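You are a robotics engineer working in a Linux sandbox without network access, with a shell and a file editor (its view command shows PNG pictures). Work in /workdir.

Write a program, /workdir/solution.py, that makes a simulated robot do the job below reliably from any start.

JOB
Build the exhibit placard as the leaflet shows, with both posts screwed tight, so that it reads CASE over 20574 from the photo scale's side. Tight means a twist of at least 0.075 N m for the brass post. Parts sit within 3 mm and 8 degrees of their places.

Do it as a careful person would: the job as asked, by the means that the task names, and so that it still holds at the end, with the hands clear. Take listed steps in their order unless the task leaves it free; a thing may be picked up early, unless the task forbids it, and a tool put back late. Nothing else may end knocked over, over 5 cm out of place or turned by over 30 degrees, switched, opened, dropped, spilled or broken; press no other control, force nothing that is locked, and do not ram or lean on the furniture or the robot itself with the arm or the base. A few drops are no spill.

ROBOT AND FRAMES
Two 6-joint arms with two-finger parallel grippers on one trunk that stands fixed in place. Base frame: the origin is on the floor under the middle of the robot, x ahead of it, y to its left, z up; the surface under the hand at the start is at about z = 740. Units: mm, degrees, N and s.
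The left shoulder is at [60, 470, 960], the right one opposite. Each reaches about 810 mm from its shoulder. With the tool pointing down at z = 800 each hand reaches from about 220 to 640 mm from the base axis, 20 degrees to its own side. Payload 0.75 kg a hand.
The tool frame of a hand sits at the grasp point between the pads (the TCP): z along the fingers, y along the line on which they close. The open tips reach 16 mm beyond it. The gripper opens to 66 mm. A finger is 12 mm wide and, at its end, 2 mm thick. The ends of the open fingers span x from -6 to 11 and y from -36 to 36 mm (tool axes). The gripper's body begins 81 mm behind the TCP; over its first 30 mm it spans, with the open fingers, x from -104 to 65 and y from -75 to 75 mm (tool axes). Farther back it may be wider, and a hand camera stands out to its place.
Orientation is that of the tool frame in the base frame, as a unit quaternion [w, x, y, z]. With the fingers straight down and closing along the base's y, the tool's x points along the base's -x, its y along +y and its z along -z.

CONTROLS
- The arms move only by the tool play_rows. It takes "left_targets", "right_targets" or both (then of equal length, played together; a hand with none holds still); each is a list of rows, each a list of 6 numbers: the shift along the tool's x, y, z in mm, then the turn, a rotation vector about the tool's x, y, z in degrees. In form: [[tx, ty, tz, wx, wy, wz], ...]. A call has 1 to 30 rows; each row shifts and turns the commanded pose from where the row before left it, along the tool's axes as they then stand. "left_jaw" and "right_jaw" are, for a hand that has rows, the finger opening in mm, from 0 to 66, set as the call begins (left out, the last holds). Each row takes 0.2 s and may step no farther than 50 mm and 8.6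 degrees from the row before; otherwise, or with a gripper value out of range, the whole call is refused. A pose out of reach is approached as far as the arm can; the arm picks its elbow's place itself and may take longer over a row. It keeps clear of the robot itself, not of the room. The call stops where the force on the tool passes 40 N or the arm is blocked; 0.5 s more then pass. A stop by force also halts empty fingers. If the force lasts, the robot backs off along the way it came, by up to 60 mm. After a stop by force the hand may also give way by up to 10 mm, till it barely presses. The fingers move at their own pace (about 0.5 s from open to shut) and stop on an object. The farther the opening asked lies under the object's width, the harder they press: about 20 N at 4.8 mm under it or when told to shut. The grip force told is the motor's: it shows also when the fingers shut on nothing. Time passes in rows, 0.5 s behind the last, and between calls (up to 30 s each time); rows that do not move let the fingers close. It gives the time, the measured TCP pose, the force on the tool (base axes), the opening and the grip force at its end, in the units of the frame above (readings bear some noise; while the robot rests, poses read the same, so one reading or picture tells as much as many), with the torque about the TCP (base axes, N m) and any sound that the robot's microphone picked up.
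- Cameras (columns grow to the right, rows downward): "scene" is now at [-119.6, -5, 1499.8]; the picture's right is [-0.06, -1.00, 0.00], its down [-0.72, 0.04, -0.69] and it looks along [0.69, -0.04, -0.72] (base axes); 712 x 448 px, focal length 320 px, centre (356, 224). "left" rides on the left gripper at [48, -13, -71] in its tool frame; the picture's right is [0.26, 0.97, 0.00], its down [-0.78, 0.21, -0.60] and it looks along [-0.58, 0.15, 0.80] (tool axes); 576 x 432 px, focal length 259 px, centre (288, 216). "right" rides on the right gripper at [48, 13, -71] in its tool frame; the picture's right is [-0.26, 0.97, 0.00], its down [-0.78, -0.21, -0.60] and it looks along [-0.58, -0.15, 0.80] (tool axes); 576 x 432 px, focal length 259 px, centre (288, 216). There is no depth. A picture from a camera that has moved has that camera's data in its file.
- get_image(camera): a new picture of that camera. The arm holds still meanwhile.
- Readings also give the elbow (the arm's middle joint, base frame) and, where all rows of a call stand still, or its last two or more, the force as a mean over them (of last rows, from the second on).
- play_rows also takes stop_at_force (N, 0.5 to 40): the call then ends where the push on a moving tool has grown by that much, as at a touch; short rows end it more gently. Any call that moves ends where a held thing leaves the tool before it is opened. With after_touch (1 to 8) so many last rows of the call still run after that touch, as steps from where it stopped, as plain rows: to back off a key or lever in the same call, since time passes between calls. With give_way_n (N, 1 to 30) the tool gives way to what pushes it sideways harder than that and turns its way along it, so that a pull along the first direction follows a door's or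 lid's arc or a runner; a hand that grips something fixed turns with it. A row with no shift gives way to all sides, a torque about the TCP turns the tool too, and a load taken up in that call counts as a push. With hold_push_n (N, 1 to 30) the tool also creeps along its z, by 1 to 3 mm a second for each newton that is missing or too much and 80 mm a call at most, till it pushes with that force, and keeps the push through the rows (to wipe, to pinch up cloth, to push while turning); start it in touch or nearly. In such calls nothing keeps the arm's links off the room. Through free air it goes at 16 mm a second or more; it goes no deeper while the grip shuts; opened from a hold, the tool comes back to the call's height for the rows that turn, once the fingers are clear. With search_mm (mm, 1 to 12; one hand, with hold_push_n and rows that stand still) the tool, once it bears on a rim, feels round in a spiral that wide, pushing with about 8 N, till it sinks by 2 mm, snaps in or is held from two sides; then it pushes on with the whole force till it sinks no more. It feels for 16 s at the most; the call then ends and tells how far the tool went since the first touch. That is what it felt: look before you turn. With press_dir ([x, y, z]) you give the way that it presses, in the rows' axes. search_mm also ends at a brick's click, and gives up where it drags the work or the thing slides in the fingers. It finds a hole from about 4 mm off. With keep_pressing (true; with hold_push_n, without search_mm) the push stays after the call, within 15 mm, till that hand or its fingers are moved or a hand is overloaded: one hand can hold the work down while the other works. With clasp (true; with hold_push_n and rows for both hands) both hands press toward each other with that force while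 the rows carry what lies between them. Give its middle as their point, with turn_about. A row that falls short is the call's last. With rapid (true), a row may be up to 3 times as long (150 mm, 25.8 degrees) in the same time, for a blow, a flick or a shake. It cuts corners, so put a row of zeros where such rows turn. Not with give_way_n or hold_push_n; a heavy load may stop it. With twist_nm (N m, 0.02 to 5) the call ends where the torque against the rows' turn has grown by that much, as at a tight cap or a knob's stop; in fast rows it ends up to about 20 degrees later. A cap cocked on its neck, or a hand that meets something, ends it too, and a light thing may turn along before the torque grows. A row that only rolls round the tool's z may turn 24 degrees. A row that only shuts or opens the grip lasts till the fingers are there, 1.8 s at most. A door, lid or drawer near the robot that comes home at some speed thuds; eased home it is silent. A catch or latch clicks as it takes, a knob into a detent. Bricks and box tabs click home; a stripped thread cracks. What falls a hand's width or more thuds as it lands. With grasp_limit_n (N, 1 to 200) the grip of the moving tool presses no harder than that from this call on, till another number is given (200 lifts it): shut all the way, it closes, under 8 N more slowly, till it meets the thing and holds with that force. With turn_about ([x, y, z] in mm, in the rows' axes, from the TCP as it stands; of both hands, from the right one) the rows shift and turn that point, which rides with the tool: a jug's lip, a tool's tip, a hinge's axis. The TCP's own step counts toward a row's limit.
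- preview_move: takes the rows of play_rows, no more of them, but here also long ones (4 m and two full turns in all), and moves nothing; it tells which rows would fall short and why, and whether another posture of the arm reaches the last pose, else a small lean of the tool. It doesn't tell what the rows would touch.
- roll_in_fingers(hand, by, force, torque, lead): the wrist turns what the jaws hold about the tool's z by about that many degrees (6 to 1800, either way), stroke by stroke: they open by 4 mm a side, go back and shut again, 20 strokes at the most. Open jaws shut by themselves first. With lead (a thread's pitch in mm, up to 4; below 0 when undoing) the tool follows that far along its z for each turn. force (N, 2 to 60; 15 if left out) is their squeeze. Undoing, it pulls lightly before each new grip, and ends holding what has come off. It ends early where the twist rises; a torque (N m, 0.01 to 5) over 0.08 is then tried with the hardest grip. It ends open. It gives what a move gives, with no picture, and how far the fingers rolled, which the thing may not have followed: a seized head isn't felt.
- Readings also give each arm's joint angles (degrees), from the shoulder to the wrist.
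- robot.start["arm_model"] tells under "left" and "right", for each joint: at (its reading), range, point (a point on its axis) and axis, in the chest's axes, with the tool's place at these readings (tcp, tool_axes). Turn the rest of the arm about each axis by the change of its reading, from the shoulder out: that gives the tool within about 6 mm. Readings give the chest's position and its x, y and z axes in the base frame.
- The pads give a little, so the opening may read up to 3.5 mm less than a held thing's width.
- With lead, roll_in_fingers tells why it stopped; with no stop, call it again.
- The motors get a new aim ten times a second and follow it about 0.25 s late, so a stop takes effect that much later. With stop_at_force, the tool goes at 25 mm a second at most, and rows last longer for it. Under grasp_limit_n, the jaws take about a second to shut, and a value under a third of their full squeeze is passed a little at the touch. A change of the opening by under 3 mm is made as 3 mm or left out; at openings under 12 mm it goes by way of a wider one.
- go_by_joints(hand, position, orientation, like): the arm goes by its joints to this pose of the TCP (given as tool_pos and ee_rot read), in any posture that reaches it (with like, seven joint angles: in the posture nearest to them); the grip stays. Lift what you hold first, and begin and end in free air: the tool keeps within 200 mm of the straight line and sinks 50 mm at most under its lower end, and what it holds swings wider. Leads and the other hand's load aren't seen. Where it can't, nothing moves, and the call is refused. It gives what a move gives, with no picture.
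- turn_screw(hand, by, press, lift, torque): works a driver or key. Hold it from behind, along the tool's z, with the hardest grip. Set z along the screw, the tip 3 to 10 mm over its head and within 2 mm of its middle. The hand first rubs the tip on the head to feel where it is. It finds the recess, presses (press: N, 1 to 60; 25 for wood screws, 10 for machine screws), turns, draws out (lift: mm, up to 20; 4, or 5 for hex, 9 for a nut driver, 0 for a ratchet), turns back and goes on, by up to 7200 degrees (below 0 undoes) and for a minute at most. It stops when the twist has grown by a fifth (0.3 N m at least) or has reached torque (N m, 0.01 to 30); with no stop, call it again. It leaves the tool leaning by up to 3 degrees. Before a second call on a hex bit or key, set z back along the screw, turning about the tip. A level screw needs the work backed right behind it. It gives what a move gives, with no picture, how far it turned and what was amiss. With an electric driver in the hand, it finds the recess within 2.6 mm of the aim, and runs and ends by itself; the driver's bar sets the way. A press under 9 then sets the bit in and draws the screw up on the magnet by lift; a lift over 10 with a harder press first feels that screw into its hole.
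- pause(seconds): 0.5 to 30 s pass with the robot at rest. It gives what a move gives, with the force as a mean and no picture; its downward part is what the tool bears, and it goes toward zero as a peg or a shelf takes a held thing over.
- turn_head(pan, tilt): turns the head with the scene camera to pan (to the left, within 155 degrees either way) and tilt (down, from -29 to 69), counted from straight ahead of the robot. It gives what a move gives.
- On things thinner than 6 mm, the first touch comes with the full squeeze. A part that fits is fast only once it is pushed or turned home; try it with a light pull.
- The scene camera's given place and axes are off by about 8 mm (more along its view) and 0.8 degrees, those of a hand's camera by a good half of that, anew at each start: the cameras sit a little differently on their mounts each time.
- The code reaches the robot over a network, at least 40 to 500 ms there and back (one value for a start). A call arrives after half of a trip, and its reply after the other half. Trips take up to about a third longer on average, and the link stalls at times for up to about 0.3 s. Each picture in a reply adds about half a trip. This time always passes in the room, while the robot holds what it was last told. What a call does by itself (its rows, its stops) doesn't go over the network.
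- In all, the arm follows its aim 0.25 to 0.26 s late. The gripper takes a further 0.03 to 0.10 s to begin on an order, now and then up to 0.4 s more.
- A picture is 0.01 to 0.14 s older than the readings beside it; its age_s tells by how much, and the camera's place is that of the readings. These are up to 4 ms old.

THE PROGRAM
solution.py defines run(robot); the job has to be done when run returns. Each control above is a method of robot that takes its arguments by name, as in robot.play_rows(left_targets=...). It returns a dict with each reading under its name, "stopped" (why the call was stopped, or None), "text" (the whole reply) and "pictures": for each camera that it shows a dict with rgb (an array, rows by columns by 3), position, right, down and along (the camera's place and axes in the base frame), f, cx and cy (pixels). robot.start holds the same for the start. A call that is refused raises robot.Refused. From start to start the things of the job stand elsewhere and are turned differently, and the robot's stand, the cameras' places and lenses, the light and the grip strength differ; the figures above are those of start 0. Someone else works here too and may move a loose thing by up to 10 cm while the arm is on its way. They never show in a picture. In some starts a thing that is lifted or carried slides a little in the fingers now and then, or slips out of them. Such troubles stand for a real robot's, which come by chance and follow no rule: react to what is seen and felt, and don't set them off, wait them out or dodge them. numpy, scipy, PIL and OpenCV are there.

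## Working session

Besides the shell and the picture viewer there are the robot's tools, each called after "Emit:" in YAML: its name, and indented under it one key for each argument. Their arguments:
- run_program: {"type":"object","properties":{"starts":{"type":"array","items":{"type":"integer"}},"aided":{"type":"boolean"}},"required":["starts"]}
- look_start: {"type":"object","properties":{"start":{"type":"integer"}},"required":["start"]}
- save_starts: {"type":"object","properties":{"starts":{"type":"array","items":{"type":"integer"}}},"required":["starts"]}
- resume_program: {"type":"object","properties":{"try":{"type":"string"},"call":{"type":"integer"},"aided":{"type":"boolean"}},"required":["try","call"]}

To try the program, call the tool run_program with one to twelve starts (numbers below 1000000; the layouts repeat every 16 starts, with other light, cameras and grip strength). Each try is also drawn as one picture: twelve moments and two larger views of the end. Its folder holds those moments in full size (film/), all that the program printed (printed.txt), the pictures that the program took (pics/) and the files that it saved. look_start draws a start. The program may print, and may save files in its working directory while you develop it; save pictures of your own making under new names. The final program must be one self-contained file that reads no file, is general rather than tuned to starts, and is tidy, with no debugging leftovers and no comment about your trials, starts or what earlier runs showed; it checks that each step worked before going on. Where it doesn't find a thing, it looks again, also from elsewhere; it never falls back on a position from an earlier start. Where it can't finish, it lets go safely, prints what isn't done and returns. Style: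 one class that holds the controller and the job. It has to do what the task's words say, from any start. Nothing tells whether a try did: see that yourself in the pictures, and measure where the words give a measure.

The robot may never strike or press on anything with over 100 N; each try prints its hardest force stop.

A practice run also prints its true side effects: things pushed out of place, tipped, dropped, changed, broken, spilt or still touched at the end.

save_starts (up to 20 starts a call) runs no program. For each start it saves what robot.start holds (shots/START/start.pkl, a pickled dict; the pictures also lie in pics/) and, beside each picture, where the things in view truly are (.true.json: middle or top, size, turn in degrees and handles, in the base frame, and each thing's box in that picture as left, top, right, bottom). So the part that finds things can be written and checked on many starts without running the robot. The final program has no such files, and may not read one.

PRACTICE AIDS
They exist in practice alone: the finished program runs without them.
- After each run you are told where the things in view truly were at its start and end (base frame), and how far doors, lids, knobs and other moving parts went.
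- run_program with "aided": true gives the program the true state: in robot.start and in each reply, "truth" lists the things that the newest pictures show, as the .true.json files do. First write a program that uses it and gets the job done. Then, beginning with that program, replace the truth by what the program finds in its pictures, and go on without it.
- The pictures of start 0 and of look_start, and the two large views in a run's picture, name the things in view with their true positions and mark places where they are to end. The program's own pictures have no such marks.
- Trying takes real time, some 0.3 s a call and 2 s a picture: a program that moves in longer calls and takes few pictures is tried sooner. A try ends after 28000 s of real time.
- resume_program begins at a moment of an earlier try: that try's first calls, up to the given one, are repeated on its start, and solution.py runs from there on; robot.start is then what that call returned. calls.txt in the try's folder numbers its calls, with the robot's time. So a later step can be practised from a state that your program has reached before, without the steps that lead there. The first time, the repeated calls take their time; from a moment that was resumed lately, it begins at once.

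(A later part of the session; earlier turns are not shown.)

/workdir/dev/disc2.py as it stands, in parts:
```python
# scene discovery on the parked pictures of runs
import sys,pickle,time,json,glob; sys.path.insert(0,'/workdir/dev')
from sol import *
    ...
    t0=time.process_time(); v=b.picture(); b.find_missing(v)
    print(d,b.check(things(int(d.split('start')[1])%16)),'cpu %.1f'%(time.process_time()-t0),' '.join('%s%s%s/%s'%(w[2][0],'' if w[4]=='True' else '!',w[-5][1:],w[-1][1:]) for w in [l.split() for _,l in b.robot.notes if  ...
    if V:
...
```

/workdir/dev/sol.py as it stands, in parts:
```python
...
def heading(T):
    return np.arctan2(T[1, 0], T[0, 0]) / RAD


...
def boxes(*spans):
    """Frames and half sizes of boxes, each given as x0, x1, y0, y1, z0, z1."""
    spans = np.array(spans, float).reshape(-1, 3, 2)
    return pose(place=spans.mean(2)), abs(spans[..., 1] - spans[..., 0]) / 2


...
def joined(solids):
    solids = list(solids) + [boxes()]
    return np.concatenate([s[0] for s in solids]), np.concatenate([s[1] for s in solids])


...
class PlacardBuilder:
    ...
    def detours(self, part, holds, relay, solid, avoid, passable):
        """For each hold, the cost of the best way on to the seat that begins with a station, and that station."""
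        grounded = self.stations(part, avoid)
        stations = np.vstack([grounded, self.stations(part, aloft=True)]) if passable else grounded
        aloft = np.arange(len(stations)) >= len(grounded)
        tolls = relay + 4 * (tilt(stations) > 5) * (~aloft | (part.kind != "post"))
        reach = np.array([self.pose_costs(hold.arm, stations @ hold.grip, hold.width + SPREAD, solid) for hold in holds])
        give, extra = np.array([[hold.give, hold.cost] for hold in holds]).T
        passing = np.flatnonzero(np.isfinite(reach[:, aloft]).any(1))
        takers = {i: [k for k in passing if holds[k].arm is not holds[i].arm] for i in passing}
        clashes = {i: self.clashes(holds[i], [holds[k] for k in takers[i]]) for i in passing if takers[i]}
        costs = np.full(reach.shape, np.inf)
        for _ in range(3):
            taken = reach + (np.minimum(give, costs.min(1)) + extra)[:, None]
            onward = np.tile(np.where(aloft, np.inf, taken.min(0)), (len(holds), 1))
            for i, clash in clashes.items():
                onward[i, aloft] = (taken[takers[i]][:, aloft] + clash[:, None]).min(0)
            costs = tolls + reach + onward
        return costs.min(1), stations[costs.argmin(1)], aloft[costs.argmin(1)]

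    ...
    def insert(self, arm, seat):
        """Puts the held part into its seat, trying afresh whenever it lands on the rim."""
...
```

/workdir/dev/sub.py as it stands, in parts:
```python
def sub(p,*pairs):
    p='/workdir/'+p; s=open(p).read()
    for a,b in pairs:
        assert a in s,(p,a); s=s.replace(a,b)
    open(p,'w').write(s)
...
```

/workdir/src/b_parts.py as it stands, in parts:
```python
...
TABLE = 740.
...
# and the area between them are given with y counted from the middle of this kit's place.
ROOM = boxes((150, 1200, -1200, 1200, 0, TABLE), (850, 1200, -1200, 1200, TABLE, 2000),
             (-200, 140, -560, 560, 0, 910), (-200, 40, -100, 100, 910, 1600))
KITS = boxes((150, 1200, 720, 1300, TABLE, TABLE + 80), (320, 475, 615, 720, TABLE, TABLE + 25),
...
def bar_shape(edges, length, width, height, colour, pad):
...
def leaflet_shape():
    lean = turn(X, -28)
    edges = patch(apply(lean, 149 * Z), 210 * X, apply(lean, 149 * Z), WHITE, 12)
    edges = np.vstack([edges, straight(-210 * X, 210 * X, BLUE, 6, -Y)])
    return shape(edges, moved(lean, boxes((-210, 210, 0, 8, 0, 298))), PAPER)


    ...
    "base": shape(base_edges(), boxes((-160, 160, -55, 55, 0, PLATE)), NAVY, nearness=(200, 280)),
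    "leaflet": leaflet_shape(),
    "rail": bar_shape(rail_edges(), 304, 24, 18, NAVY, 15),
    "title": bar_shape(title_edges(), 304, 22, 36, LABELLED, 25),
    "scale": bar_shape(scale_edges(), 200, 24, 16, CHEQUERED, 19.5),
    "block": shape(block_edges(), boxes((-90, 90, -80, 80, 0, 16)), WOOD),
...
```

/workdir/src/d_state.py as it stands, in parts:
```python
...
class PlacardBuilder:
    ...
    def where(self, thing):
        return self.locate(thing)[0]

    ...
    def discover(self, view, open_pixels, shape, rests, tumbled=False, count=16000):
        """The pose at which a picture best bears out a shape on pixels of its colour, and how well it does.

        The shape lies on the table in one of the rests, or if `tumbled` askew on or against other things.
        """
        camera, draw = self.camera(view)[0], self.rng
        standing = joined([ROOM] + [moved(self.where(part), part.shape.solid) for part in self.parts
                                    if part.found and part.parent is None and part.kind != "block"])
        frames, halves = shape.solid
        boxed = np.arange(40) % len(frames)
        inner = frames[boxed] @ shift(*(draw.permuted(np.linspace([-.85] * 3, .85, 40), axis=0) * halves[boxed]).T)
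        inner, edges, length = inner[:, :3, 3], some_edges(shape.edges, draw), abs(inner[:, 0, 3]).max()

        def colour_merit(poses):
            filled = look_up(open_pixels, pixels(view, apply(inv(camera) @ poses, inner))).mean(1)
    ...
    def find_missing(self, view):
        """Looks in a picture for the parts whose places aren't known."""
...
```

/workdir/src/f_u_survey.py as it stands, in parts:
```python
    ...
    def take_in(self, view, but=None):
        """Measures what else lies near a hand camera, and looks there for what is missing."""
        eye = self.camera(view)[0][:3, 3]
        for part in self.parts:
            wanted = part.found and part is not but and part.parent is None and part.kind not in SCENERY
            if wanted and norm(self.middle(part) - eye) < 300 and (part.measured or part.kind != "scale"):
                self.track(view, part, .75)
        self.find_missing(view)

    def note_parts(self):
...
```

View /workdir/v/a.png

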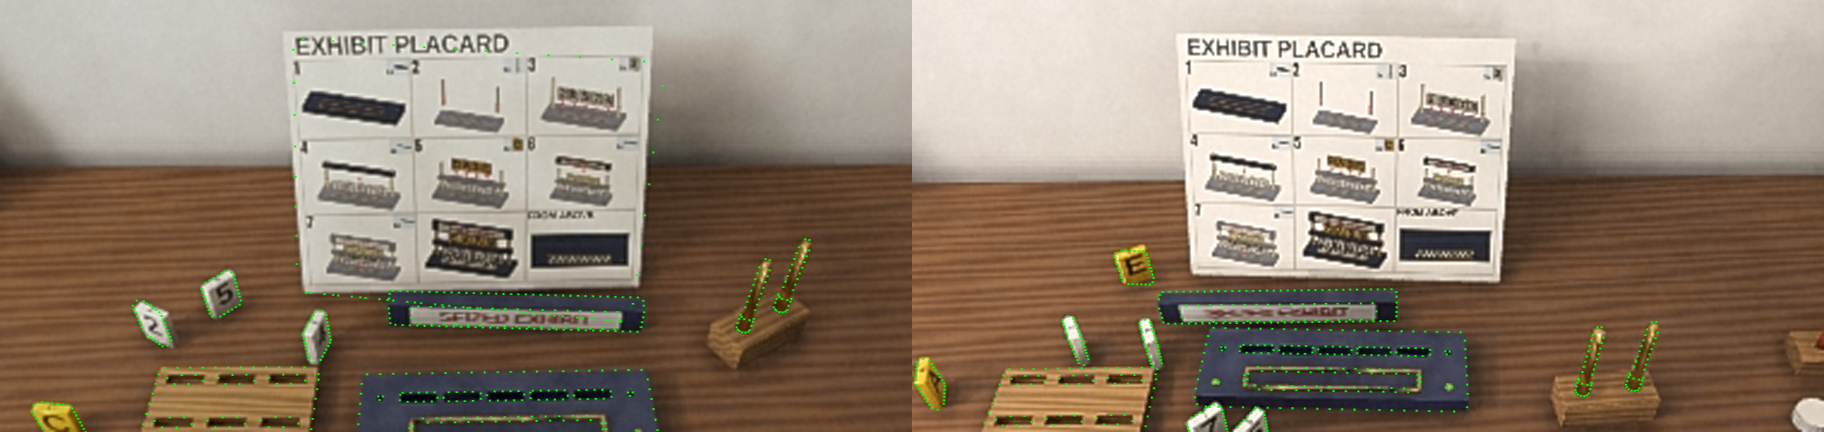

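```bash
cd /workdir && python3 - <<'E'
import sys; sys.path.insert(0,'/workdir/dev')
from sub import *
sub('src/b_parts.py',('''ROOM = boxes((150, 1200, -1200, 1200, 0, TABLE), (850, 1200, -1200, 1200, TABLE, 2000),
             (-200, 140, -560, 560, 0, 910), (-200, 40, -100, 100, 910, 1600))''','''DESK = boxes((150, 1200, -1200, 1200, 0, TABLE))
ROOM = joined([DESK, boxes((850, 1200, -1200, 1200, TABLE, 2000), (-200, 140, -560, 560, 0, 910),
                           (-200, 40, -100, 100, 910, 1600))])'''))
sub('src/d_state.py',('standing = joined([ROOM] + [','standing = joined([DESK] + ['))
sub('src/f_u_survey.py',('''        self.find_missing(view)
        spots = list''','''        for _ in range(3):
            self.find_missing(view)
        spots = list'''))
sub('dev/disc2.py',("""' '.join('%s%s%s/%s'%(w[2][0],'' if w[4]=='True' else '!',w[-5][1:],w[-1][1:]) for w in [l.split() for _,l in b.robot.notes if l.startswith('ADOPT')]))""","""[l[17:] for _,l in b.robot.notes if l.startswith('ADOPT s leaflet')],b.where(b.parts[1])[:2,3].round(),'%.0f'%heading(b.where(b.parts[1])))"""))
E
python3 dev/build.py dev/e12.py; (timeout 550 python3 dev/disc2.py 022_start19 022_start20 022_start22 022_start23 2>&1 | cut -c5-160 > /tmp/d1.txt & timeout 550 python3 dev/disc2.py 022_start24 022_start25 022_start26 022_start27 2>&1 | cut -c5-160 >/tmp/d2.txt; wait); cat /tmp/d1.txt /tmp/d2.txt | sed 's/  */ /g'
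```

```text
start19 [] cpu 6.4 [' True [710. -95. 740.] -91 0 [0.76] share 0.79'] [703. -94.] -90
start19 [] cpu 6.3 [' True [705. -94. 740.] -91 0 [0.78] share 0.79'] [702. -94.] -90
start19 [] cpu 6.3 [' True [708. -96. 740.] -91 0 [0.76] share 0.79'] [703. -95.] -90
start20 ['BAD-letter10(5,-30)'] cpu 6.5 [' True [716. 49. 740.] -92 0 [0.76] share 0.82'] [711. 51.] -92
start20 ['BAD-letter11(5,-30)'] cpu 6.3 [' True [719. 50. 740.] -92 0 [0.78] share 0.82'] [711. 51.] -92
start20 [] cpu 6.4 [' True [716. 51. 740.] -92 0 [0.78] share 0.82'] [711. 51.] -92
start22 [] cpu 6.4 [' True [695. -14. 740.] -86 0 [0.8] share 0.82'] [683. -14.] -86
start22 [] cpu 6.5 [' True [694. -15. 740.] -85 0 [0.79] share 0.82'] [683. -14.] -86
start22 [] cpu 6.5 [' True [696. -11. 740.] -87 0 [0.8] share 0.82'] [683. -13.] -86
start23 [] cpu 6.4 [' True [712. -82. 740.] -90 0 [0.83] share 0.81'] [709. -82.] -90
start23 [] cpu 6.4 [' True [711. -79. 740.] -91 0 [0.84] share 0.81'] [710. -82.] -91
start23 [] cpu 6.4 [' True [710. -80. 740.] -91 0 [0.84] share 0.84'] [709. -82.] -90
start24 [] cpu 6.1 [' True [693. 39. 740.] -82 0 [0.83] share 0.82'] [686. 36.] -82
start24 [] cpu 6.0 [' True [699. 44. 740.] -85 0 [0.79] share 0.79'] [687. 38.] -82
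start24 [] cpu 5.9 [' True [694. 30. 740.] -79 0 [0.77] share 0.79'] [686. 36.] -82
start25 [] cpu 6.2 [' True [662. 12. 740.] -96 0 [0.57] share 0.51'] [657. 16.] -98
start25 [] cpu 6.5 [' True [687. -3. 740.] -87 0 [0.63] share 0.72'] [678. 2.] -89
start25 [] cpu 6.3 [' True [690. -1. 740.] -89 0 [0.63] share 0.72'] [680. 0.] -89
start26 [] cpu 6.2 [' True [687. 122. 740.] -86 0 [0.76] share 0.96'] [679. 123.] -87
start26 ['BAD-letter11(18,-53)'] cpu 6.2 [' True [682. 126. 740.] -88 0 [0.76] share 0.96'] [676. 125.] -88
start26 [] cpu 6.2 [' True [686. 127. 740.] -88 0 [0.79] share 0.96'] [678. 124.] -88
start27 [] cpu 6.4 [' True [710. -45. 740.] -86 0 [0.72] share 0.84'] [707. -48.] -86
start27 [] cpu 6.4 [' True [709. -45. 740.] -86 0 [0.75] share 0.84'] [707. -47.] -86
start27 [] cpu 6.2 [' True [711. -45. 740.] -85 0 [0.71] share 0.84'] [706. -48.] -86
```

```bash
cd /workdir && python3 - <<'E'
import sys; sys.path.insert(0,'/workdir/dev')
from sub import *
sub('src/b_parts.py',('''    "leaflet": leaflet_shape(),
''',''),('''    "scale": bar_shape(''','''    "leaflet": leaflet_shape(),
    "scale": bar_shape('''))
sub('dev/disc2.py',('b.parts[1]','b.parts[3]'))
E
python3 dev/build.py dev/e12.py; (timeout 550 python3 dev/disc2.py 022_start19 022_start20 022_start22 022_start23 2>&1 | cut -c5-160 > /tmp/d1.txt & timeout 550 python3 dev/disc2.py 022_start24 022_start25 022_start26 022_start27 2>&1 | cut -c5-160 >/tmp/d2.txt; wait); cat /tmp/d1.txt /tmp/d2.txt | sed 's/  */ /g; s/cpu.*share//' | paste - - - 
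```

```text
start19 []  0.79'] [701. -96.] -90	start19 []  0.80'] [702. -95.] -90	start19 []  0.80'] [702. -95.] -90
start20 []  0.82'] [710. 52.] -92	start20 []  0.82'] [710. 52.] -92	start20 []  0.82'] [711. 51.] -92
start22 []  0.82'] [684. -13.] -86	start22 []  0.82'] [684. -13.] -86	start22 []  0.82'] [684. -13.] -86
start23 []  0.81'] [709. -82.] -91	start23 []  0.81'] [711. -82.] -91	start23 []  0.81'] [711. -82.] -91
start24 []  0.79'] [687. 37.] -82	start24 []  0.79'] [687. 37.] -82	start24 []  0.79'] [687. 37.] -82
start25 []  0.77'] [680. -0.] -89	start25 []  0.76'] [680. 1.] -89	start25 []  0.76'] [681. -0.] -89
start26 []  0.96'] [679. 123.] -87	start26 ['BAD-letter11(17,-52)']  0.87'] [679. 123.] -87	start26 ['BAD-letter11(17,-53)']  0.89'] [679. 123.] -87
start27 []  0.85'] [703. -46.] -86	start27 []  0.85'] [704. -47.] -86	start27 []  0.85'] [704. -47.] -86
```

Emit:
run_program:
  starts: [32,33,34,35,36,37,38,42,44,45,46,47]
  aided: true

```text
start 32: the program ran to its end; ended at 1638 s after 860 calls; force stops 0; side effects: none; picture: runs/023_start32/film.png
truly, at the start (base frame, mm): placard base middle [445.0, -22.0, 754.0], turned -96.0 degrees; number tile middle [310.0, 300.0, 765.0], turned 175.0 degrees; number tile middle [594.0, 287.0, 765.0], turned -42.0 degrees; number tile middle [314.0, 466.0, 765.0], turned 105.0 degrees; number tile middle [318.0, 374.0, 765.0], turned -73.0 degrees; number tile middle [330.0, 168.0, 765.0], turned -6.0 degrees; letter tile middle [443.0, 494.0, 765.0], turned 0.0 degrees; letter tile middle [634.0, 400.0, 765.0], turned 60.0 degrees; letter tile middle [659.0, 240.0, 765.0], turned 106.0 degrees; letter tile middle [632.0, 195.0, 765.0], turned -178.0 degrees; letter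 rail middle [303.0, -11.0, 749.0], turned -103.0 degrees; title bar middle [580.0, -52.0, 758.0], turned -94.0 degrees; photo scale middle [366.0, -392.0, 748.0], turned 109.0 degrees; brass post middle [495.0, -272.0, 812.0], turned -105.0 degrees; brass post middle [479.0, -330.0, 812.0], turned -105.0 degrees; tile block middle [450.0, 315.0, 748.0], turned -90.0 degrees
truly, at the end (base frame, mm): placard base middle [445.0, -22.0, 754.0], turned -96.0 degrees; number tile middle [474.0, 72.0, 777.0], turned -96.0 degrees; number tile middle [470.0, 23.0, 777.0], turned -96.0 degrees; number tile middle [465.0, -24.0, 777.0], turned -95.0 degrees; number tile middle [459.0, -72.0, 777.0], turned -96.0 degrees; number tile middle [454.0, -120.0, 777.0], turned -96.0 degrees; letter tile middle [472.0, 46.0, 837.0], turned -96.0 degrees; letter tile middle [467.0, -1.0, 837.0], turned -96.0 degrees; letter tile middle [462.0, -48.0, 837.0], turned -96.0 degrees; letter tile middle [456.0, -96.0, 837.0], turned -96.0 degrees; letter rail middle [464.0, -25.0, 815.0], turned -96.0 degrees; title bar middle [465.0, -23.0, 884.0], turned -96.0 degrees; photo scale middle [416.0, -20.0, 772.0], turned 83.0 degrees; brass post middle [479.0, 113.0, 822.0], turned 25.0 degrees; brass post middle [450.0, -161.0, 822.0], turned -115.0 degrees; powder jar middle [365.0, -555.0, 763.0], turned -90.0 degrees
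The placard is built.

start 33: the program ran to its end; ended at 1410 s after 798 calls; force stops 0; side effects: none; picture: runs/023_start33/film.png
truly, at the start (base frame, mm): placard base middle [474.0, 52.0, 754.0], turned -87.0 degrees; number tile middle [308.0, 534.0, 765.0], turned -62.0 degrees; number tile middle [304.0, 402.0, 765.0], turned -69.0 degrees; number tile middle [604.0, 355.0, 765.0], turned 58.0 degrees; number tile middle [307.0, 465.0, 765.0], turned -175.0 degrees; number tile middle [632.0, 12.0, 765.0], turned -100.0 degrees; letter tile middle [613.0, 213.0, 765.0], turned 16.0 degrees; letter tile middle [310.0, 305.0, 765.0], turned 106.0 degrees; letter tile middle [617.0, 273.0, 765.0], turned 8.0 degrees; letter tile middle [290.0, 261.0, 765.0], turned -5.0 degrees; letter rail middle [322.0, 23.0, 749.0], turned -95.0 degrees; title bar middle [565.0, 70.0, 758.0], turned -90.0 degrees; photo scale middle [424.0, -232.0, 748.0], turned -81.0 degrees; brass post middle [634.0, -183.0, 812.0], turned -92.0 degrees; brass post middle [632.0, -243.0, 812.0], turned -92.0 degrees; tile block middle [450.0, 365.0, 748.0], turned -90.0 degrees
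truly, at the end (base frame, mm): placard base middle [472.0, 51.0, 754.0], turned -88.0 degrees; number tile middle [489.0, 147.0, 777.0], turned -88.0 degrees; number tile middle [491.0, 99.0, 777.0], turned -88.0 degrees; number tile middle [492.0, 51.0, 777.0], turned -88.0 degrees; number tile middle [494.0, 3.0, 777.0], turned -88.0 degrees; number tile middle [496.0, -45.0, 777.0], turned -88.0 degrees; letter tile middle [491.0, 124.0, 837.0], turned -87.0 degrees; letter tile middle [492.0, 76.0, 837.0], turned -88.0 degrees; letter tile middle [494.0, 27.0, 837.0], turned -88.0 degrees; letter tile middle [495.0, -21.0, 837.0], turned -87.0 degrees; letter rail middle [493.0, 52.0, 815.0], turned -88.0 degrees; title bar middle [492.0, 51.0, 884.0], turned -88.0 degrees; photo scale middle [443.0, 50.0, 772.0], turned -88.0 degrees; brass post middle [487.0, 189.0, 822.0], turned 3.0 degrees; brass post middle [497.0, -86.0, 822.0], turned -88.0 degrees; powder jar middle [365.0, -505.0, 763.0], turned -90.0 degrees
The placard is built.

start 34: the program ran to its end; ended at 1839 s after 965 calls; force stops 0; side effects: none; picture: runs/023_start34/film.png
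truly, at the start (base frame, mm): placard base middle [445.0, 65.0, 754.0], turned -91.0 degrees; number tile middle [594.0, 108.0, 765.0], turned -163.0 degrees; number tile middle [601.0, 478.0, 765.0], turned -16.0 degrees; number tile middle [276.0, 171.0, 765.0], turned 44.0 degrees; number tile middle [495.0, 511.0, 765.0], turned -161.0 degrees; number tile middle [606.0, 25.0, 765.0], turned -68.0 degrees; letter tile middle [637.0, 214.0, 765.0], turned -166.0 degrees; letter tile middle [288.0, 380.0, 765.0], turned 108.0 degrees; letter tile middle [293.0, 253.0, 765.0], turned 137.0 degrees; letter tile middle [572.0, 283.0, 765.0], turned 133.0 degrees; letter rail middle [350.0, 92.0, 749.0], turned -88.0 degrees; title bar middle [574.0, -262.0, 758.0], turned -95.0 degrees; photo scale middle [329.0, -257.0, 748.0], turned -59.0 degrees; brass post middle [484.0, -211.0, 812.0], turned -76.0 degrees; brass post middle [499.0, -269.0, 812.0], turned -76.0 degrees; tile block middle [450.0, 365.0, 748.0], turned -90.0 degrees
truly, at the end (base frame, mm): placard base middle [444.0, 66.0, 754.0], turned -91.0 degrees; number tile middle [466.0, 162.0, 777.0], turned -91.0 degrees; number tile middle [465.0, 113.0, 777.0], turned -91.0 degrees; number tile middle [465.0, 66.0, 777.0], turned -91.0 degrees; number tile middle [463.0, 18.0, 777.0], turned -91.0 degrees; number tile middle [463.0, -31.0, 777.0], turned -91.0 degrees; letter tile middle [465.0, 138.0, 837.0], turned -91.0 degrees; letter tile middle [464.0, 89.0, 837.0], turned -91.0 degrees; letter tile middle [463.0, 41.0, 837.0], turned -91.0 degrees; letter tile middle [462.0, -7.0, 837.0], turned -91.0 degrees; letter rail middle [463.0, 65.0, 815.0], turned -91.0 degrees; title bar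 middle [464.0, 66.0, 884.0], turned -91.0 degrees; photo scale middle [415.0, 68.0, 772.0], turned -91.0 degrees; brass post middle [467.0, 204.0, 822.0], turned 91.0 degrees; brass post middle [462.0, -72.0, 822.0], turned -116.0 degrees; powder jar middle [365.0, -505.0, 763.0], turned -90.0 degrees
Setback: the number doesn't go into its place.
The placard is built.

start 35: the program ran to its end; ended at 1676 s after 899 calls; force stops 0; side effects: none; picture: runs/023_start35/film.png
truly, at the start (base frame, mm): placard base middle [439.0, -27.0, 754.0], turned -89.0 degrees; number tile middle [305.0, 178.0, 765.0], turned -119.0 degrees; number tile middle [397.0, 407.0, 765.0], turned -119.0 degrees; number tile middle [636.0, -130.0, 765.0], turned -71.0 degrees; number tile middle [671.0, 203.0, 765.0], turned 141.0 degrees; number tile middle [633.0, 85.0, 765.0], turned 160.0 degrees; letter tile middle [534.0, -103.0, 765.0], turned 107.0 degrees; letter tile middle [318.0, 333.0, 765.0], turned -24.0 degrees; letter tile middle [589.0, 288.0, 765.0], turned 141.0 degrees; letter tile middle [579.0, 211.0, 765.0], turned 158.0 degrees; letter rail middle [310.0, -50.0, 749.0], turned -104.0 degrees; title bar middle [581.0, -40.0, 758.0], turned 89.0 degrees; photo scale middle [462.0, -386.0, 748.0], turned 109.0 degrees; brass post middle [602.0, -285.0, 812.0], turned -64.0 degrees; brass post middle [628.0, -339.0, 812.0], turned -64.0 degrees; tile block middle [450.0, 265.0, 748.0], turned -90.0 degrees
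truly, at the end (base frame, mm): placard base middle [438.0, -27.0, 754.0], turned -89.0 degrees; number tile middle [457.0, 70.0, 777.0], turned -89.0 degrees; number tile middle [457.0, 21.0, 777.0], turned -89.0 degrees; number tile middle [459.0, -26.0, 777.0], turned -89.0 degrees; number tile middle [458.0, -76.0, 777.0], turned -89.0 degrees; number tile middle [460.0, -122.0, 777.0], turned -89.0 degrees; letter tile middle [458.0, 46.0, 837.0], turned -89.0 degrees; letter tile middle [459.0, -2.0, 837.0], turned -89.0 degrees; letter tile middle [460.0, -51.0, 837.0], turned -90.0 degrees; letter tile middle [460.0, -98.0, 837.0], turned -89.0 degrees; letter rail middle [459.0, -26.0, 815.0], turned -89.0 degrees; title bar middle [458.0, -26.0, 884.0], turned 91.0 degrees; photo scale middle [409.0, -29.0, 772.0], turned 90.0 degrees; brass post middle [457.0, 111.0, 822.0], turned 1.0 degrees; brass post middle [460.0, -165.0, 822.0], turned -73.0 degrees; powder jar middle [365.0, -605.0, 763.0], turned -90.0 degrees
truly, parts that move: brown mailer right inner wall turns from 90 (shut) to 0 (open) degrees: -0 at the start, -0 to -0 on the way, -0 at the end
The placard is built.

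start 36: the program ran to its end; ended at 2462 s after 1527 calls; force stops 0; side effects: none; picture: runs/023_start36/film.png
truly, at the start (base frame, mm): placard base middle [527.0, 56.0, 754.0], turned -92.0 degrees; number tile middle [566.0, 374.0, 765.0], turned -155.0 degrees; number tile middle [387.0, 80.0, 765.0], turned 60.0 degrees; number tile middle [419.0, 145.0, 765.0], turned -34.0 degrees; number tile middle [429.0, 195.0, 765.0], turned -47.0 degrees; number tile middle [560.0, 281.0, 765.0], turned -160.0 degrees; letter tile middle [320.0, 317.0, 765.0], turned -134.0 degrees; letter tile middle [499.0, 531.0, 765.0], turned 13.0 degrees; letter tile middle [306.0, 376.0, 765.0], turned -66.0 degrees; letter tile middle [705.0, 329.0, 765.0], turned -62.0 degrees; letter rail middle [337.0, 47.0, 749.0], turned -89.0 degrees; title bar middle [631.0, 130.0, 758.0], turned -90.0 degrees; photo scale middle [317.0, -236.0, 748.0], turned -73.0 degrees; brass post middle [468.0, -231.0, 812.0], turned -84.0 degrees; brass post middle [474.0, -290.0, 812.0], turned -84.0 degrees; tile block middle [450.0, 365.0, 748.0], turned -90.0 degrees
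truly, at the end (base frame, mm): placard base middle [520.0, 53.0, 754.0], turned -93.0 degrees; number tile middle [546.0, 150.0, 779.0], turned -93.0 degrees; number tile middle [543.0, 99.0, 777.0], turned -94.0 degrees; number tile middle [540.0, 51.0, 777.0], turned -93.0 degrees; number tile middle [537.0, 4.0, 777.0], turned -92.0 degrees; number tile middle [535.0, -43.0, 777.0], turned -93.0 degrees; letter tile middle [545.0, 125.0, 837.0], turned -94.0 degrees; letter tile middle [542.0, 77.0, 837.0], turned -93.0 degrees; letter tile middle [539.0, 30.0, 837.0], turned -93.0 degrees; letter tile middle [536.0, -18.0, 837.0], turned -93.0 degrees; letter rail middle [540.0, 53.0, 815.0], turned -93.0 degrees; title bar middle [541.0, 52.0, 884.0], turned 87.0 degrees; photo scale middle [492.0, 56.0, 772.0], turned -93.0 degrees; brass post middle [548.0, 190.0, 822.0], turned 69.0 degrees; brass post middle [532.0, -86.0, 822.0], turned -166.0 degrees; powder jar middle [365.0, -505.0, 763.0], turned -90.0 degrees
Setback: the base is not where it was.
Setback: the number isn't in its place.
Setback: the number doesn't go into its place.
The placard is built.

start 37: the program ran to its end; ended at 1664 s after 835 calls; force stops 0; side effects: none; picture: runs/023_start37/film.png
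truly, at the start (base frame, mm): placard base middle [454.0, 48.0, 754.0], turned -90.0 degrees; number tile middle [339.0, 449.0, 765.0], turned 61.0 degrees; number tile middle [490.0, 530.0, 765.0], turned 154.0 degrees; number tile middle [284.0, 183.0, 765.0], turned 143.0 degrees; number tile middle [644.0, 331.0, 765.0], turned 100.0 degrees; number tile middle [589.0, 293.0, 765.0], turned -53.0 degrees; letter tile middle [735.0, 340.0, 765.0], turned 66.0 degrees; letter tile middle [330.0, 334.0, 765.0], turned 60.0 degrees; letter tile middle [409.0, 522.0, 765.0], turned 164.0 degrees; letter tile middle [374.0, 163.0, 765.0], turned -89.0 degrees; letter rail middle [340.0, 70.0, 749.0], turned -90.0 degrees; title bar middle [569.0, 62.0, 758.0], turned -100.0 degrees; photo scale middle [314.0, -245.0, 748.0], turned -96.0 degrees; brass post middle [587.0, -166.0, 812.0], turned -74.0 degrees; brass post middle [604.0, -224.0, 812.0], turned -74.0 degrees; tile block middle [450.0, 365.0, 748.0], turned -90.0 degrees
truly, at the end (base frame, mm): placard base middle [454.0, 48.0, 754.0], turned -90.0 degrees; number tile middle [474.0, 144.0, 777.0], turned -90.0 degrees; number tile middle [475.0, 96.0, 777.0], turned -90.0 degrees; number tile middle [474.0, 48.0, 777.0], turned -90.0 degrees; number tile middle [474.0, 0.0, 777.0], turned -90.0 degrees; number tile middle [474.0, -48.0, 777.0], turned -90.0 degrees; letter tile middle [473.0, 119.0, 837.0], turned -90.0 degrees; letter tile middle [474.0, 71.0, 837.0], turned -90.0 degrees; letter tile middle [474.0, 23.0, 837.0], turned -90.0 degrees; letter tile middle [473.0, -24.0, 837.0], turned -89.0 degrees; letter rail middle [473.0, 48.0, 815.0], turned -90.0 degrees; title bar middle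 [473.0, 48.0, 884.0], turned -90.0 degrees; photo scale middle [425.0, 47.0, 772.0], turned -90.0 degrees; brass post middle [474.0, 186.0, 822.0], turned -25.0 degrees; brass post middle [474.0, -90.0, 822.0], turned -90.0 degrees; powder jar middle [365.0, -505.0, 763.0], turned -90.0 degrees
Setback: the scale has slipped out.
The placard is built.

start 38: the program ran to its end; ended at 1680 s after 865 calls; force stops 0; side effects: none; picture: runs/023_start38/film.png
truly, at the start (base frame, mm): placard base middle [443.0, -56.0, 754.0], turned -84.0 degrees; number tile middle [316.0, 337.0, 765.0], turned 150.0 degrees; number tile middle [292.0, 286.0, 765.0], turned 103.0 degrees; number tile middle [371.0, 414.0, 765.0], turned -9.0 degrees; number tile middle [613.0, 377.0, 765.0], turned -18.0 degrees; number tile middle [433.0, 407.0, 765.0], turned 63.0 degrees; letter tile middle [339.0, 152.0, 765.0], turned 4.0 degrees; letter tile middle [288.0, 228.0, 765.0], turned -134.0 degrees; letter tile middle [303.0, 413.0, 765.0], turned 69.0 degrees; letter tile middle [691.0, 320.0, 765.0], turned 90.0 degrees; letter rail middle [299.0, -39.0, 749.0], turned -95.0 degrees; title bar middle [606.0, -189.0, 758.0], turned 103.0 degrees; photo scale middle [280.0, -351.0, 748.0], turned 98.0 degrees; brass post middle [405.0, -330.0, 812.0], turned -77.0 degrees; brass post middle [419.0, -389.0, 812.0], turned -77.0 degrees; tile block middle [450.0, 265.0, 748.0], turned -90.0 degrees
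truly, at the end (base frame, mm): placard base middle [442.0, -56.0, 754.0], turned -84.0 degrees; number tile middle [452.0, 42.0, 777.0], turned -84.0 degrees; number tile middle [456.0, -6.0, 777.0], turned -84.0 degrees; number tile middle [463.0, -54.0, 777.0], turned -84.0 degrees; number tile middle [467.0, -101.0, 777.0], turned -84.0 degrees; number tile middle [473.0, -150.0, 777.0], turned -84.0 degrees; letter tile middle [455.0, 18.0, 837.0], turned -83.0 degrees; letter tile middle [460.0, -30.0, 837.0], turned -84.0 degrees; letter tile middle [465.0, -78.0, 837.0], turned -84.0 degrees; letter tile middle [471.0, -125.0, 837.0], turned -84.0 degrees; letter rail middle [463.0, -54.0, 815.0], turned -84.0 degrees; title bar middle [461.0, -55.0, 884.0], turned 96.0 degrees; photo scale middle [414.0, -60.0, 772.0], turned 96.0 degrees; brass post middle [447.0, 83.0, 822.0], turned -27.0 degrees; brass post middle [477.0, -191.0, 822.0], turned -81.0 degrees; powder jar middle [365.0, -605.0, 763.0], turned -90.0 degrees
The placard is built.

start 42: the program ran to its end; ended at 2431 s after 1153 calls; force stops 0; side effects: none; picture: runs/023_start42/film.png
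truly, at the start (base frame, mm): placard base middle [496.0, 85.0, 754.0], turned -89.0 degrees; number tile middle [354.0, 235.0, 765.0], turned -158.0 degrees; number tile middle [638.0, 422.0, 765.0], turned 15.0 degrees; number tile middle [306.0, 417.0, 765.0], turned -33.0 degrees; number tile middle [577.0, 322.0, 765.0], turned -38.0 degrees; number tile middle [578.0, 441.0, 765.0], turned 105.0 degrees; letter tile middle [294.0, 243.0, 765.0], turned 153.0 degrees; letter tile middle [633.0, 327.0, 765.0], turned -98.0 degrees; letter tile middle [629.0, 234.0, 765.0], turned -21.0 degrees; letter tile middle [608.0, 78.0, 765.0], turned 81.0 degrees; letter rail middle [374.0, -3.0, 749.0], turned -92.0 degrees; title bar middle [637.0, -137.0, 758.0], turned -86.0 degrees; photo scale middle [400.0, -271.0, 748.0], turned -135.0 degrees; brass post middle [530.0, -145.0, 812.0], turned -86.0 degrees; brass post middle [535.0, -204.0, 812.0], turned -86.0 degrees; tile block middle [450.0, 365.0, 748.0], turned -90.0 degrees
truly, at the end (base frame, mm): placard base middle [491.0, 82.0, 754.0], turned -91.0 degrees; number tile middle [512.0, 179.0, 777.0], turned -91.0 degrees; number tile middle [512.0, 130.0, 777.0], turned -91.0 degrees; number tile middle [510.0, 83.0, 777.0], turned -91.0 degrees; number tile middle [511.0, 34.0, 777.0], turned -90.0 degrees; number tile middle [510.0, -13.0, 777.0], turned -91.0 degrees; letter tile middle [512.0, 154.0, 837.0], turned -90.0 degrees; letter tile middle [512.0, 106.0, 837.0], turned -90.0 degrees; letter tile middle [512.0, 58.0, 837.0], turned -91.0 degrees; letter tile middle [512.0, 9.0, 837.0], turned -91.0 degrees; letter rail middle [512.0, 82.0, 815.0], turned -91.0 degrees; title bar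 middle [510.0, 81.0, 884.0], turned -90.0 degrees; photo scale middle [462.0, 83.0, 772.0], turned 90.0 degrees; brass post middle [512.0, 220.0, 822.0], turned -29.0 degrees; brass post middle [509.0, -56.0, 822.0], turned -126.0 degrees; powder jar middle [365.0, -505.0, 763.0], turned -90.0 degrees
The placard is built.

start 44: the program ran to its end; ended at 2400 s after 1286 calls; force stops 0; side effects: ep rail is still touched; picture: runs/023_start44/film.png
truly, at the start (base frame, mm): placard base middle [438.0, -41.0, 754.0], turned -89.0 degrees; number tile middle [584.0, 237.0, 765.0], turned -61.0 degrees; number tile middle [433.0, 466.0, 765.0], turned -14.0 degrees; number tile middle [334.0, 225.0, 765.0], turned -42.0 degrees; number tile middle [279.0, 98.0, 765.0], turned -164.0 degrees; number tile middle [327.0, 310.0, 765.0], turned 175.0 degrees; letter tile middle [530.0, 395.0, 765.0], turned -72.0 degrees; letter tile middle [274.0, 285.0, 765.0], turned -80.0 degrees; letter tile middle [327.0, 350.0, 765.0], turned -16.0 degrees; letter tile middle [449.0, 417.0, 765.0], turned -157.0 degrees; letter rail middle [340.0, -34.0, 749.0], turned -89.0 degrees; title bar middle [559.0, -68.0, 758.0], turned -82.0 degrees; photo scale middle [323.0, -328.0, 748.0], turned -65.0 degrees; brass post middle [454.0, -303.0, 812.0], turned -91.0 degrees; brass post middle [453.0, -363.0, 812.0], turned -91.0 degrees; tile block middle [450.0, 265.0, 748.0], turned -90.0 degrees
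truly, at the end (base frame, mm): placard base middle [434.0, -38.0, 754.0], turned -88.0 degrees; number tile middle [451.0, 59.0, 777.0], turned -88.0 degrees; number tile middle [453.0, 10.0, 777.0], turned -87.0 degrees; number tile middle [455.0, -37.0, 777.0], turned -87.0 degrees; number tile middle [457.0, -85.0, 777.0], turned -88.0 degrees; number tile middle [458.0, -134.0, 777.0], turned -87.0 degrees; letter tile middle [274.0, 285.0, 765.0], turned -80.0 degrees; letter tile middle [327.0, 350.0, 765.0], turned -16.0 degrees; letter tile middle [449.0, 417.0, 765.0], turned -157.0 degrees; letter rail middle [426.0, -96.0, 896.0], turned 93.0 degrees; title bar middle [559.0, -68.0, 758.0], turned -82.0 degrees; photo scale middle [323.0, -328.0, 748.0], turned -65.0 degrees; brass post middle [449.0, 101.0, 822.0], turned 173.0 degrees; brass post middle [460.0, -175.0, 822.0], turned -98.0 degrees; tile block middle [450.0, 265.0, 748.0], turned -90.0 degrees; post block middle [452.0, -335.0, 758.0], turned -91.0 degrees
Setback: the rail doesn't go into its place.
Setback: the rail is not where it was.
n(seen)>7: raise KeyError('enough')
                                        ^^^^^^^^^^^^^^^^^^^^^^^^
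KeyError: 'enough'

start 45: the program ran to its end; ended at 1688 s after 866 calls; force stops 0; side effects: none; picture: runs/023_start45/film.png
truly, at the start (base frame, mm): placard base middle [432.0, -35.0, 754.0], turned -87.0 degrees; number tile middle [493.0, 415.0, 765.0], turned -131.0 degrees; number tile middle [279.0, -41.0, 765.0], turned -93.0 degrees; number tile middle [587.0, 154.0, 765.0], turned -148.0 degrees; number tile middle [657.0, 250.0, 765.0], turned 18.0 degrees; number tile middle [331.0, 355.0, 765.0], turned -5.0 degrees; letter tile middle [639.0, 368.0, 765.0], turned 82.0 degrees; letter tile middle [286.0, 197.0, 765.0], turned 114.0 degrees; letter tile middle [285.0, 272.0, 765.0], turned -59.0 degrees; letter tile middle [645.0, 179.0, 765.0], turned -118.0 degrees; letter rail middle [340.0, -30.0, 749.0], turned -90.0 degrees; title bar middle [585.0, -59.0, 758.0], turned -94.0 degrees; photo scale middle [328.0, -306.0, 748.0], turned -126.0 degrees; brass post middle [557.0, -270.0, 812.0], turned -98.0 degrees; brass post middle [549.0, -330.0, 812.0], turned -98.0 degrees; brown mailer right front ear middle [306.0, 830.0, 741.0], turned to -0.0 degrees (shut 90.0, open 0.0)
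truly, at the end (base frame, mm): placard base middle [431.0, -36.0, 754.0], turned -86.0 degrees; number tile middle [444.0, 61.0, 777.0], turned -86.0 degrees; number tile middle [447.0, 13.0, 777.0], turned -86.0 degrees; number tile middle [451.0, -35.0, 777.0], turned -86.0 degrees; number tile middle [454.0, -83.0, 777.0], turned -86.0 degrees; number tile middle [457.0, -131.0, 777.0], turned -86.0 degrees; letter tile middle [447.0, 37.0, 837.0], turned -86.0 degrees; letter tile middle [450.0, -11.0, 837.0], turned -86.0 degrees; letter tile middle [453.0, -58.0, 837.0], turned -86.0 degrees; letter tile middle [457.0, -105.0, 837.0], turned -86.0 degrees; letter rail middle [451.0, -34.0, 815.0], turned -86.0 degrees; title bar middle [451.0, -34.0, 884.0], turned -86.0 degrees; photo scale middle [402.0, -39.0, 772.0], turned -86.0 degrees; brass post middle [441.0, 103.0, 822.0], turned -29.0 degrees; brass post middle [460.0, -172.0, 822.0], turned -103.0 degrees; powder jar middle [365.0, -605.0, 763.0], turned -90.0 degrees
truly, parts that move: brown mailer right front ear turns from 90 (shut) to 0 (open) degrees: -0 at the start, -0 to -0 on the way, -0 at the end
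The placard is built.

start 46: the program ran to its end; ended at 1637 s after 812 calls; force stops 0; side effects: none; picture: runs/023_start46/film.png
truly, at the start (base frame, mm): placard base middle [429.0, -71.0, 754.0], turned -91.0 degrees; number tile middle [592.0, 212.0, 765.0], turned -111.0 degrees; number tile middle [476.0, 355.0, 765.0], turned -27.0 degrees; number tile middle [605.0, 57.0, 765.0], turned -10.0 degrees; number tile middle [235.0, 223.0, 765.0], turned -163.0 degrees; number tile middle [611.0, -94.0, 765.0], turned 104.0 degrees; letter tile middle [244.0, 264.0, 765.0], turned 0.0 degrees; letter tile middle [573.0, 263.0, 765.0], turned -179.0 degrees; letter tile middle [395.0, 344.0, 765.0], turned -99.0 degrees; letter tile middle [510.0, 185.0, 765.0], turned -16.0 degrees; letter rail middle [261.0, -108.0, 749.0], turned -76.0 degrees; title bar middle [521.0, -77.0, 758.0], turned -88.0 degrees; photo scale middle [339.0, -406.0, 748.0], turned 89.0 degrees; brass post middle [477.0, -328.0, 812.0], turned -87.0 degrees; brass post middle [480.0, -388.0, 812.0], turned -87.0 degrees; tile block middle [400.0, 215.0, 748.0], turned -90.0 degrees
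truly, at the end (base frame, mm): placard base middle [429.0, -71.0, 754.0], turned -91.0 degrees; number tile middle [452.0, 25.0, 777.0], turned -91.0 degrees; number tile middle [450.0, -23.0, 777.0], turned -91.0 degrees; number tile middle [449.0, -72.0, 777.0], turned -91.0 degrees; number tile middle [449.0, -119.0, 777.0], turned -91.0 degrees; number tile middle [448.0, -167.0, 777.0], turned -91.0 degrees; letter tile middle [451.0, 2.0, 837.0], turned -90.0 degrees; letter tile middle [450.0, -46.0, 837.0], turned -91.0 degrees; letter tile middle [450.0, -93.0, 837.0], turned -91.0 degrees; letter tile middle [449.0, -142.0, 837.0], turned -91.0 degrees; letter rail middle [450.0, -70.0, 815.0], turned -91.0 degrees; title bar middle [449.0, -71.0, 884.0], turned -91.0 degrees; photo scale middle [401.0, -71.0, 772.0], turned 89.0 degrees; brass post middle [452.0, 67.0, 822.0], turned -2.0 degrees; brass post middle [446.0, -209.0, 822.0], turned -110.0 degrees; swab carton middle [345.0, 590.0, 750.0], turned -6.0 degrees
The placard is built.

start 47: the program ran to its end; ended at 2020 s after 973 calls; force stops 0; side effects: none; picture: runs/023_start47/film.png
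truly, at the start (base frame, mm): placard base middle [459.0, -105.0, 754.0], turned -95.0 degrees; number tile middle [529.0, 93.0, 765.0], turned 23.0 degrees; number tile middle [330.0, 250.0, 765.0], turned -163.0 degrees; number tile middle [473.0, 359.0, 765.0], turned -118.0 degrees; number tile middle [294.0, 157.0, 765.0], turned -121.0 degrees; number tile middle [512.0, 157.0, 772.0], turned -90.0 degrees; letter tile middle [376.0, 418.0, 765.0], turned 74.0 degrees; letter tile middle [263.0, 230.0, 765.0], turned 88.0 degrees; letter tile middle [683.0, 209.0, 765.0], turned -167.0 degrees; letter tile middle [571.0, 337.0, 765.0], turned -7.0 degrees; letter rail middle [339.0, -91.0, 749.0], turned -84.0 degrees; title bar middle [582.0, -96.0, 758.0], turned 91.0 degrees; photo scale middle [377.0, -442.0, 748.0], turned -3.0 degrees; brass post middle [527.0, -317.0, 812.0], turned -102.0 degrees; brass post middle [515.0, -376.0, 812.0], turned -102.0 degrees; tile block middle [450.0, 215.0, 748.0], turned -90.0 degrees
truly, at the end (base frame, mm): placard base middle [459.0, -104.0, 754.0], turned -95.0 degrees; number tile middle [487.0, -9.0, 777.0], turned -95.0 degrees; number tile middle [483.0, -57.0, 777.0], turned -95.0 degrees; number tile middle [479.0, -106.0, 777.0], turned -95.0 degrees; number tile middle [475.0, -153.0, 777.0], turned -95.0 degrees; number tile middle [471.0, -202.0, 777.0], turned -95.0 degrees; letter tile middle [486.0, -34.0, 837.0], turned -95.0 degrees; letter tile middle [482.0, -80.0, 837.0], turned -95.0 degrees; letter tile middle [477.0, -128.0, 837.0], turned -94.0 degrees; letter tile middle [474.0, -176.0, 837.0], turned -95.0 degrees; letter rail middle [479.0, -105.0, 815.0], turned -95.0 degrees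; title bar middle [479.0, -105.0, 884.0], turned 85.0 degrees; photo scale middle [429.0, -102.0, 772.0], turned 86.0 degrees; brass post middle [490.0, 32.0, 822.0], turned -19.0 degrees; brass post middle [467.0, -243.0, 822.0], turned -96.0 degrees; swab carton middle [395.0, 590.0, 750.0], turned -6.0 degrees
The placard is built.
```

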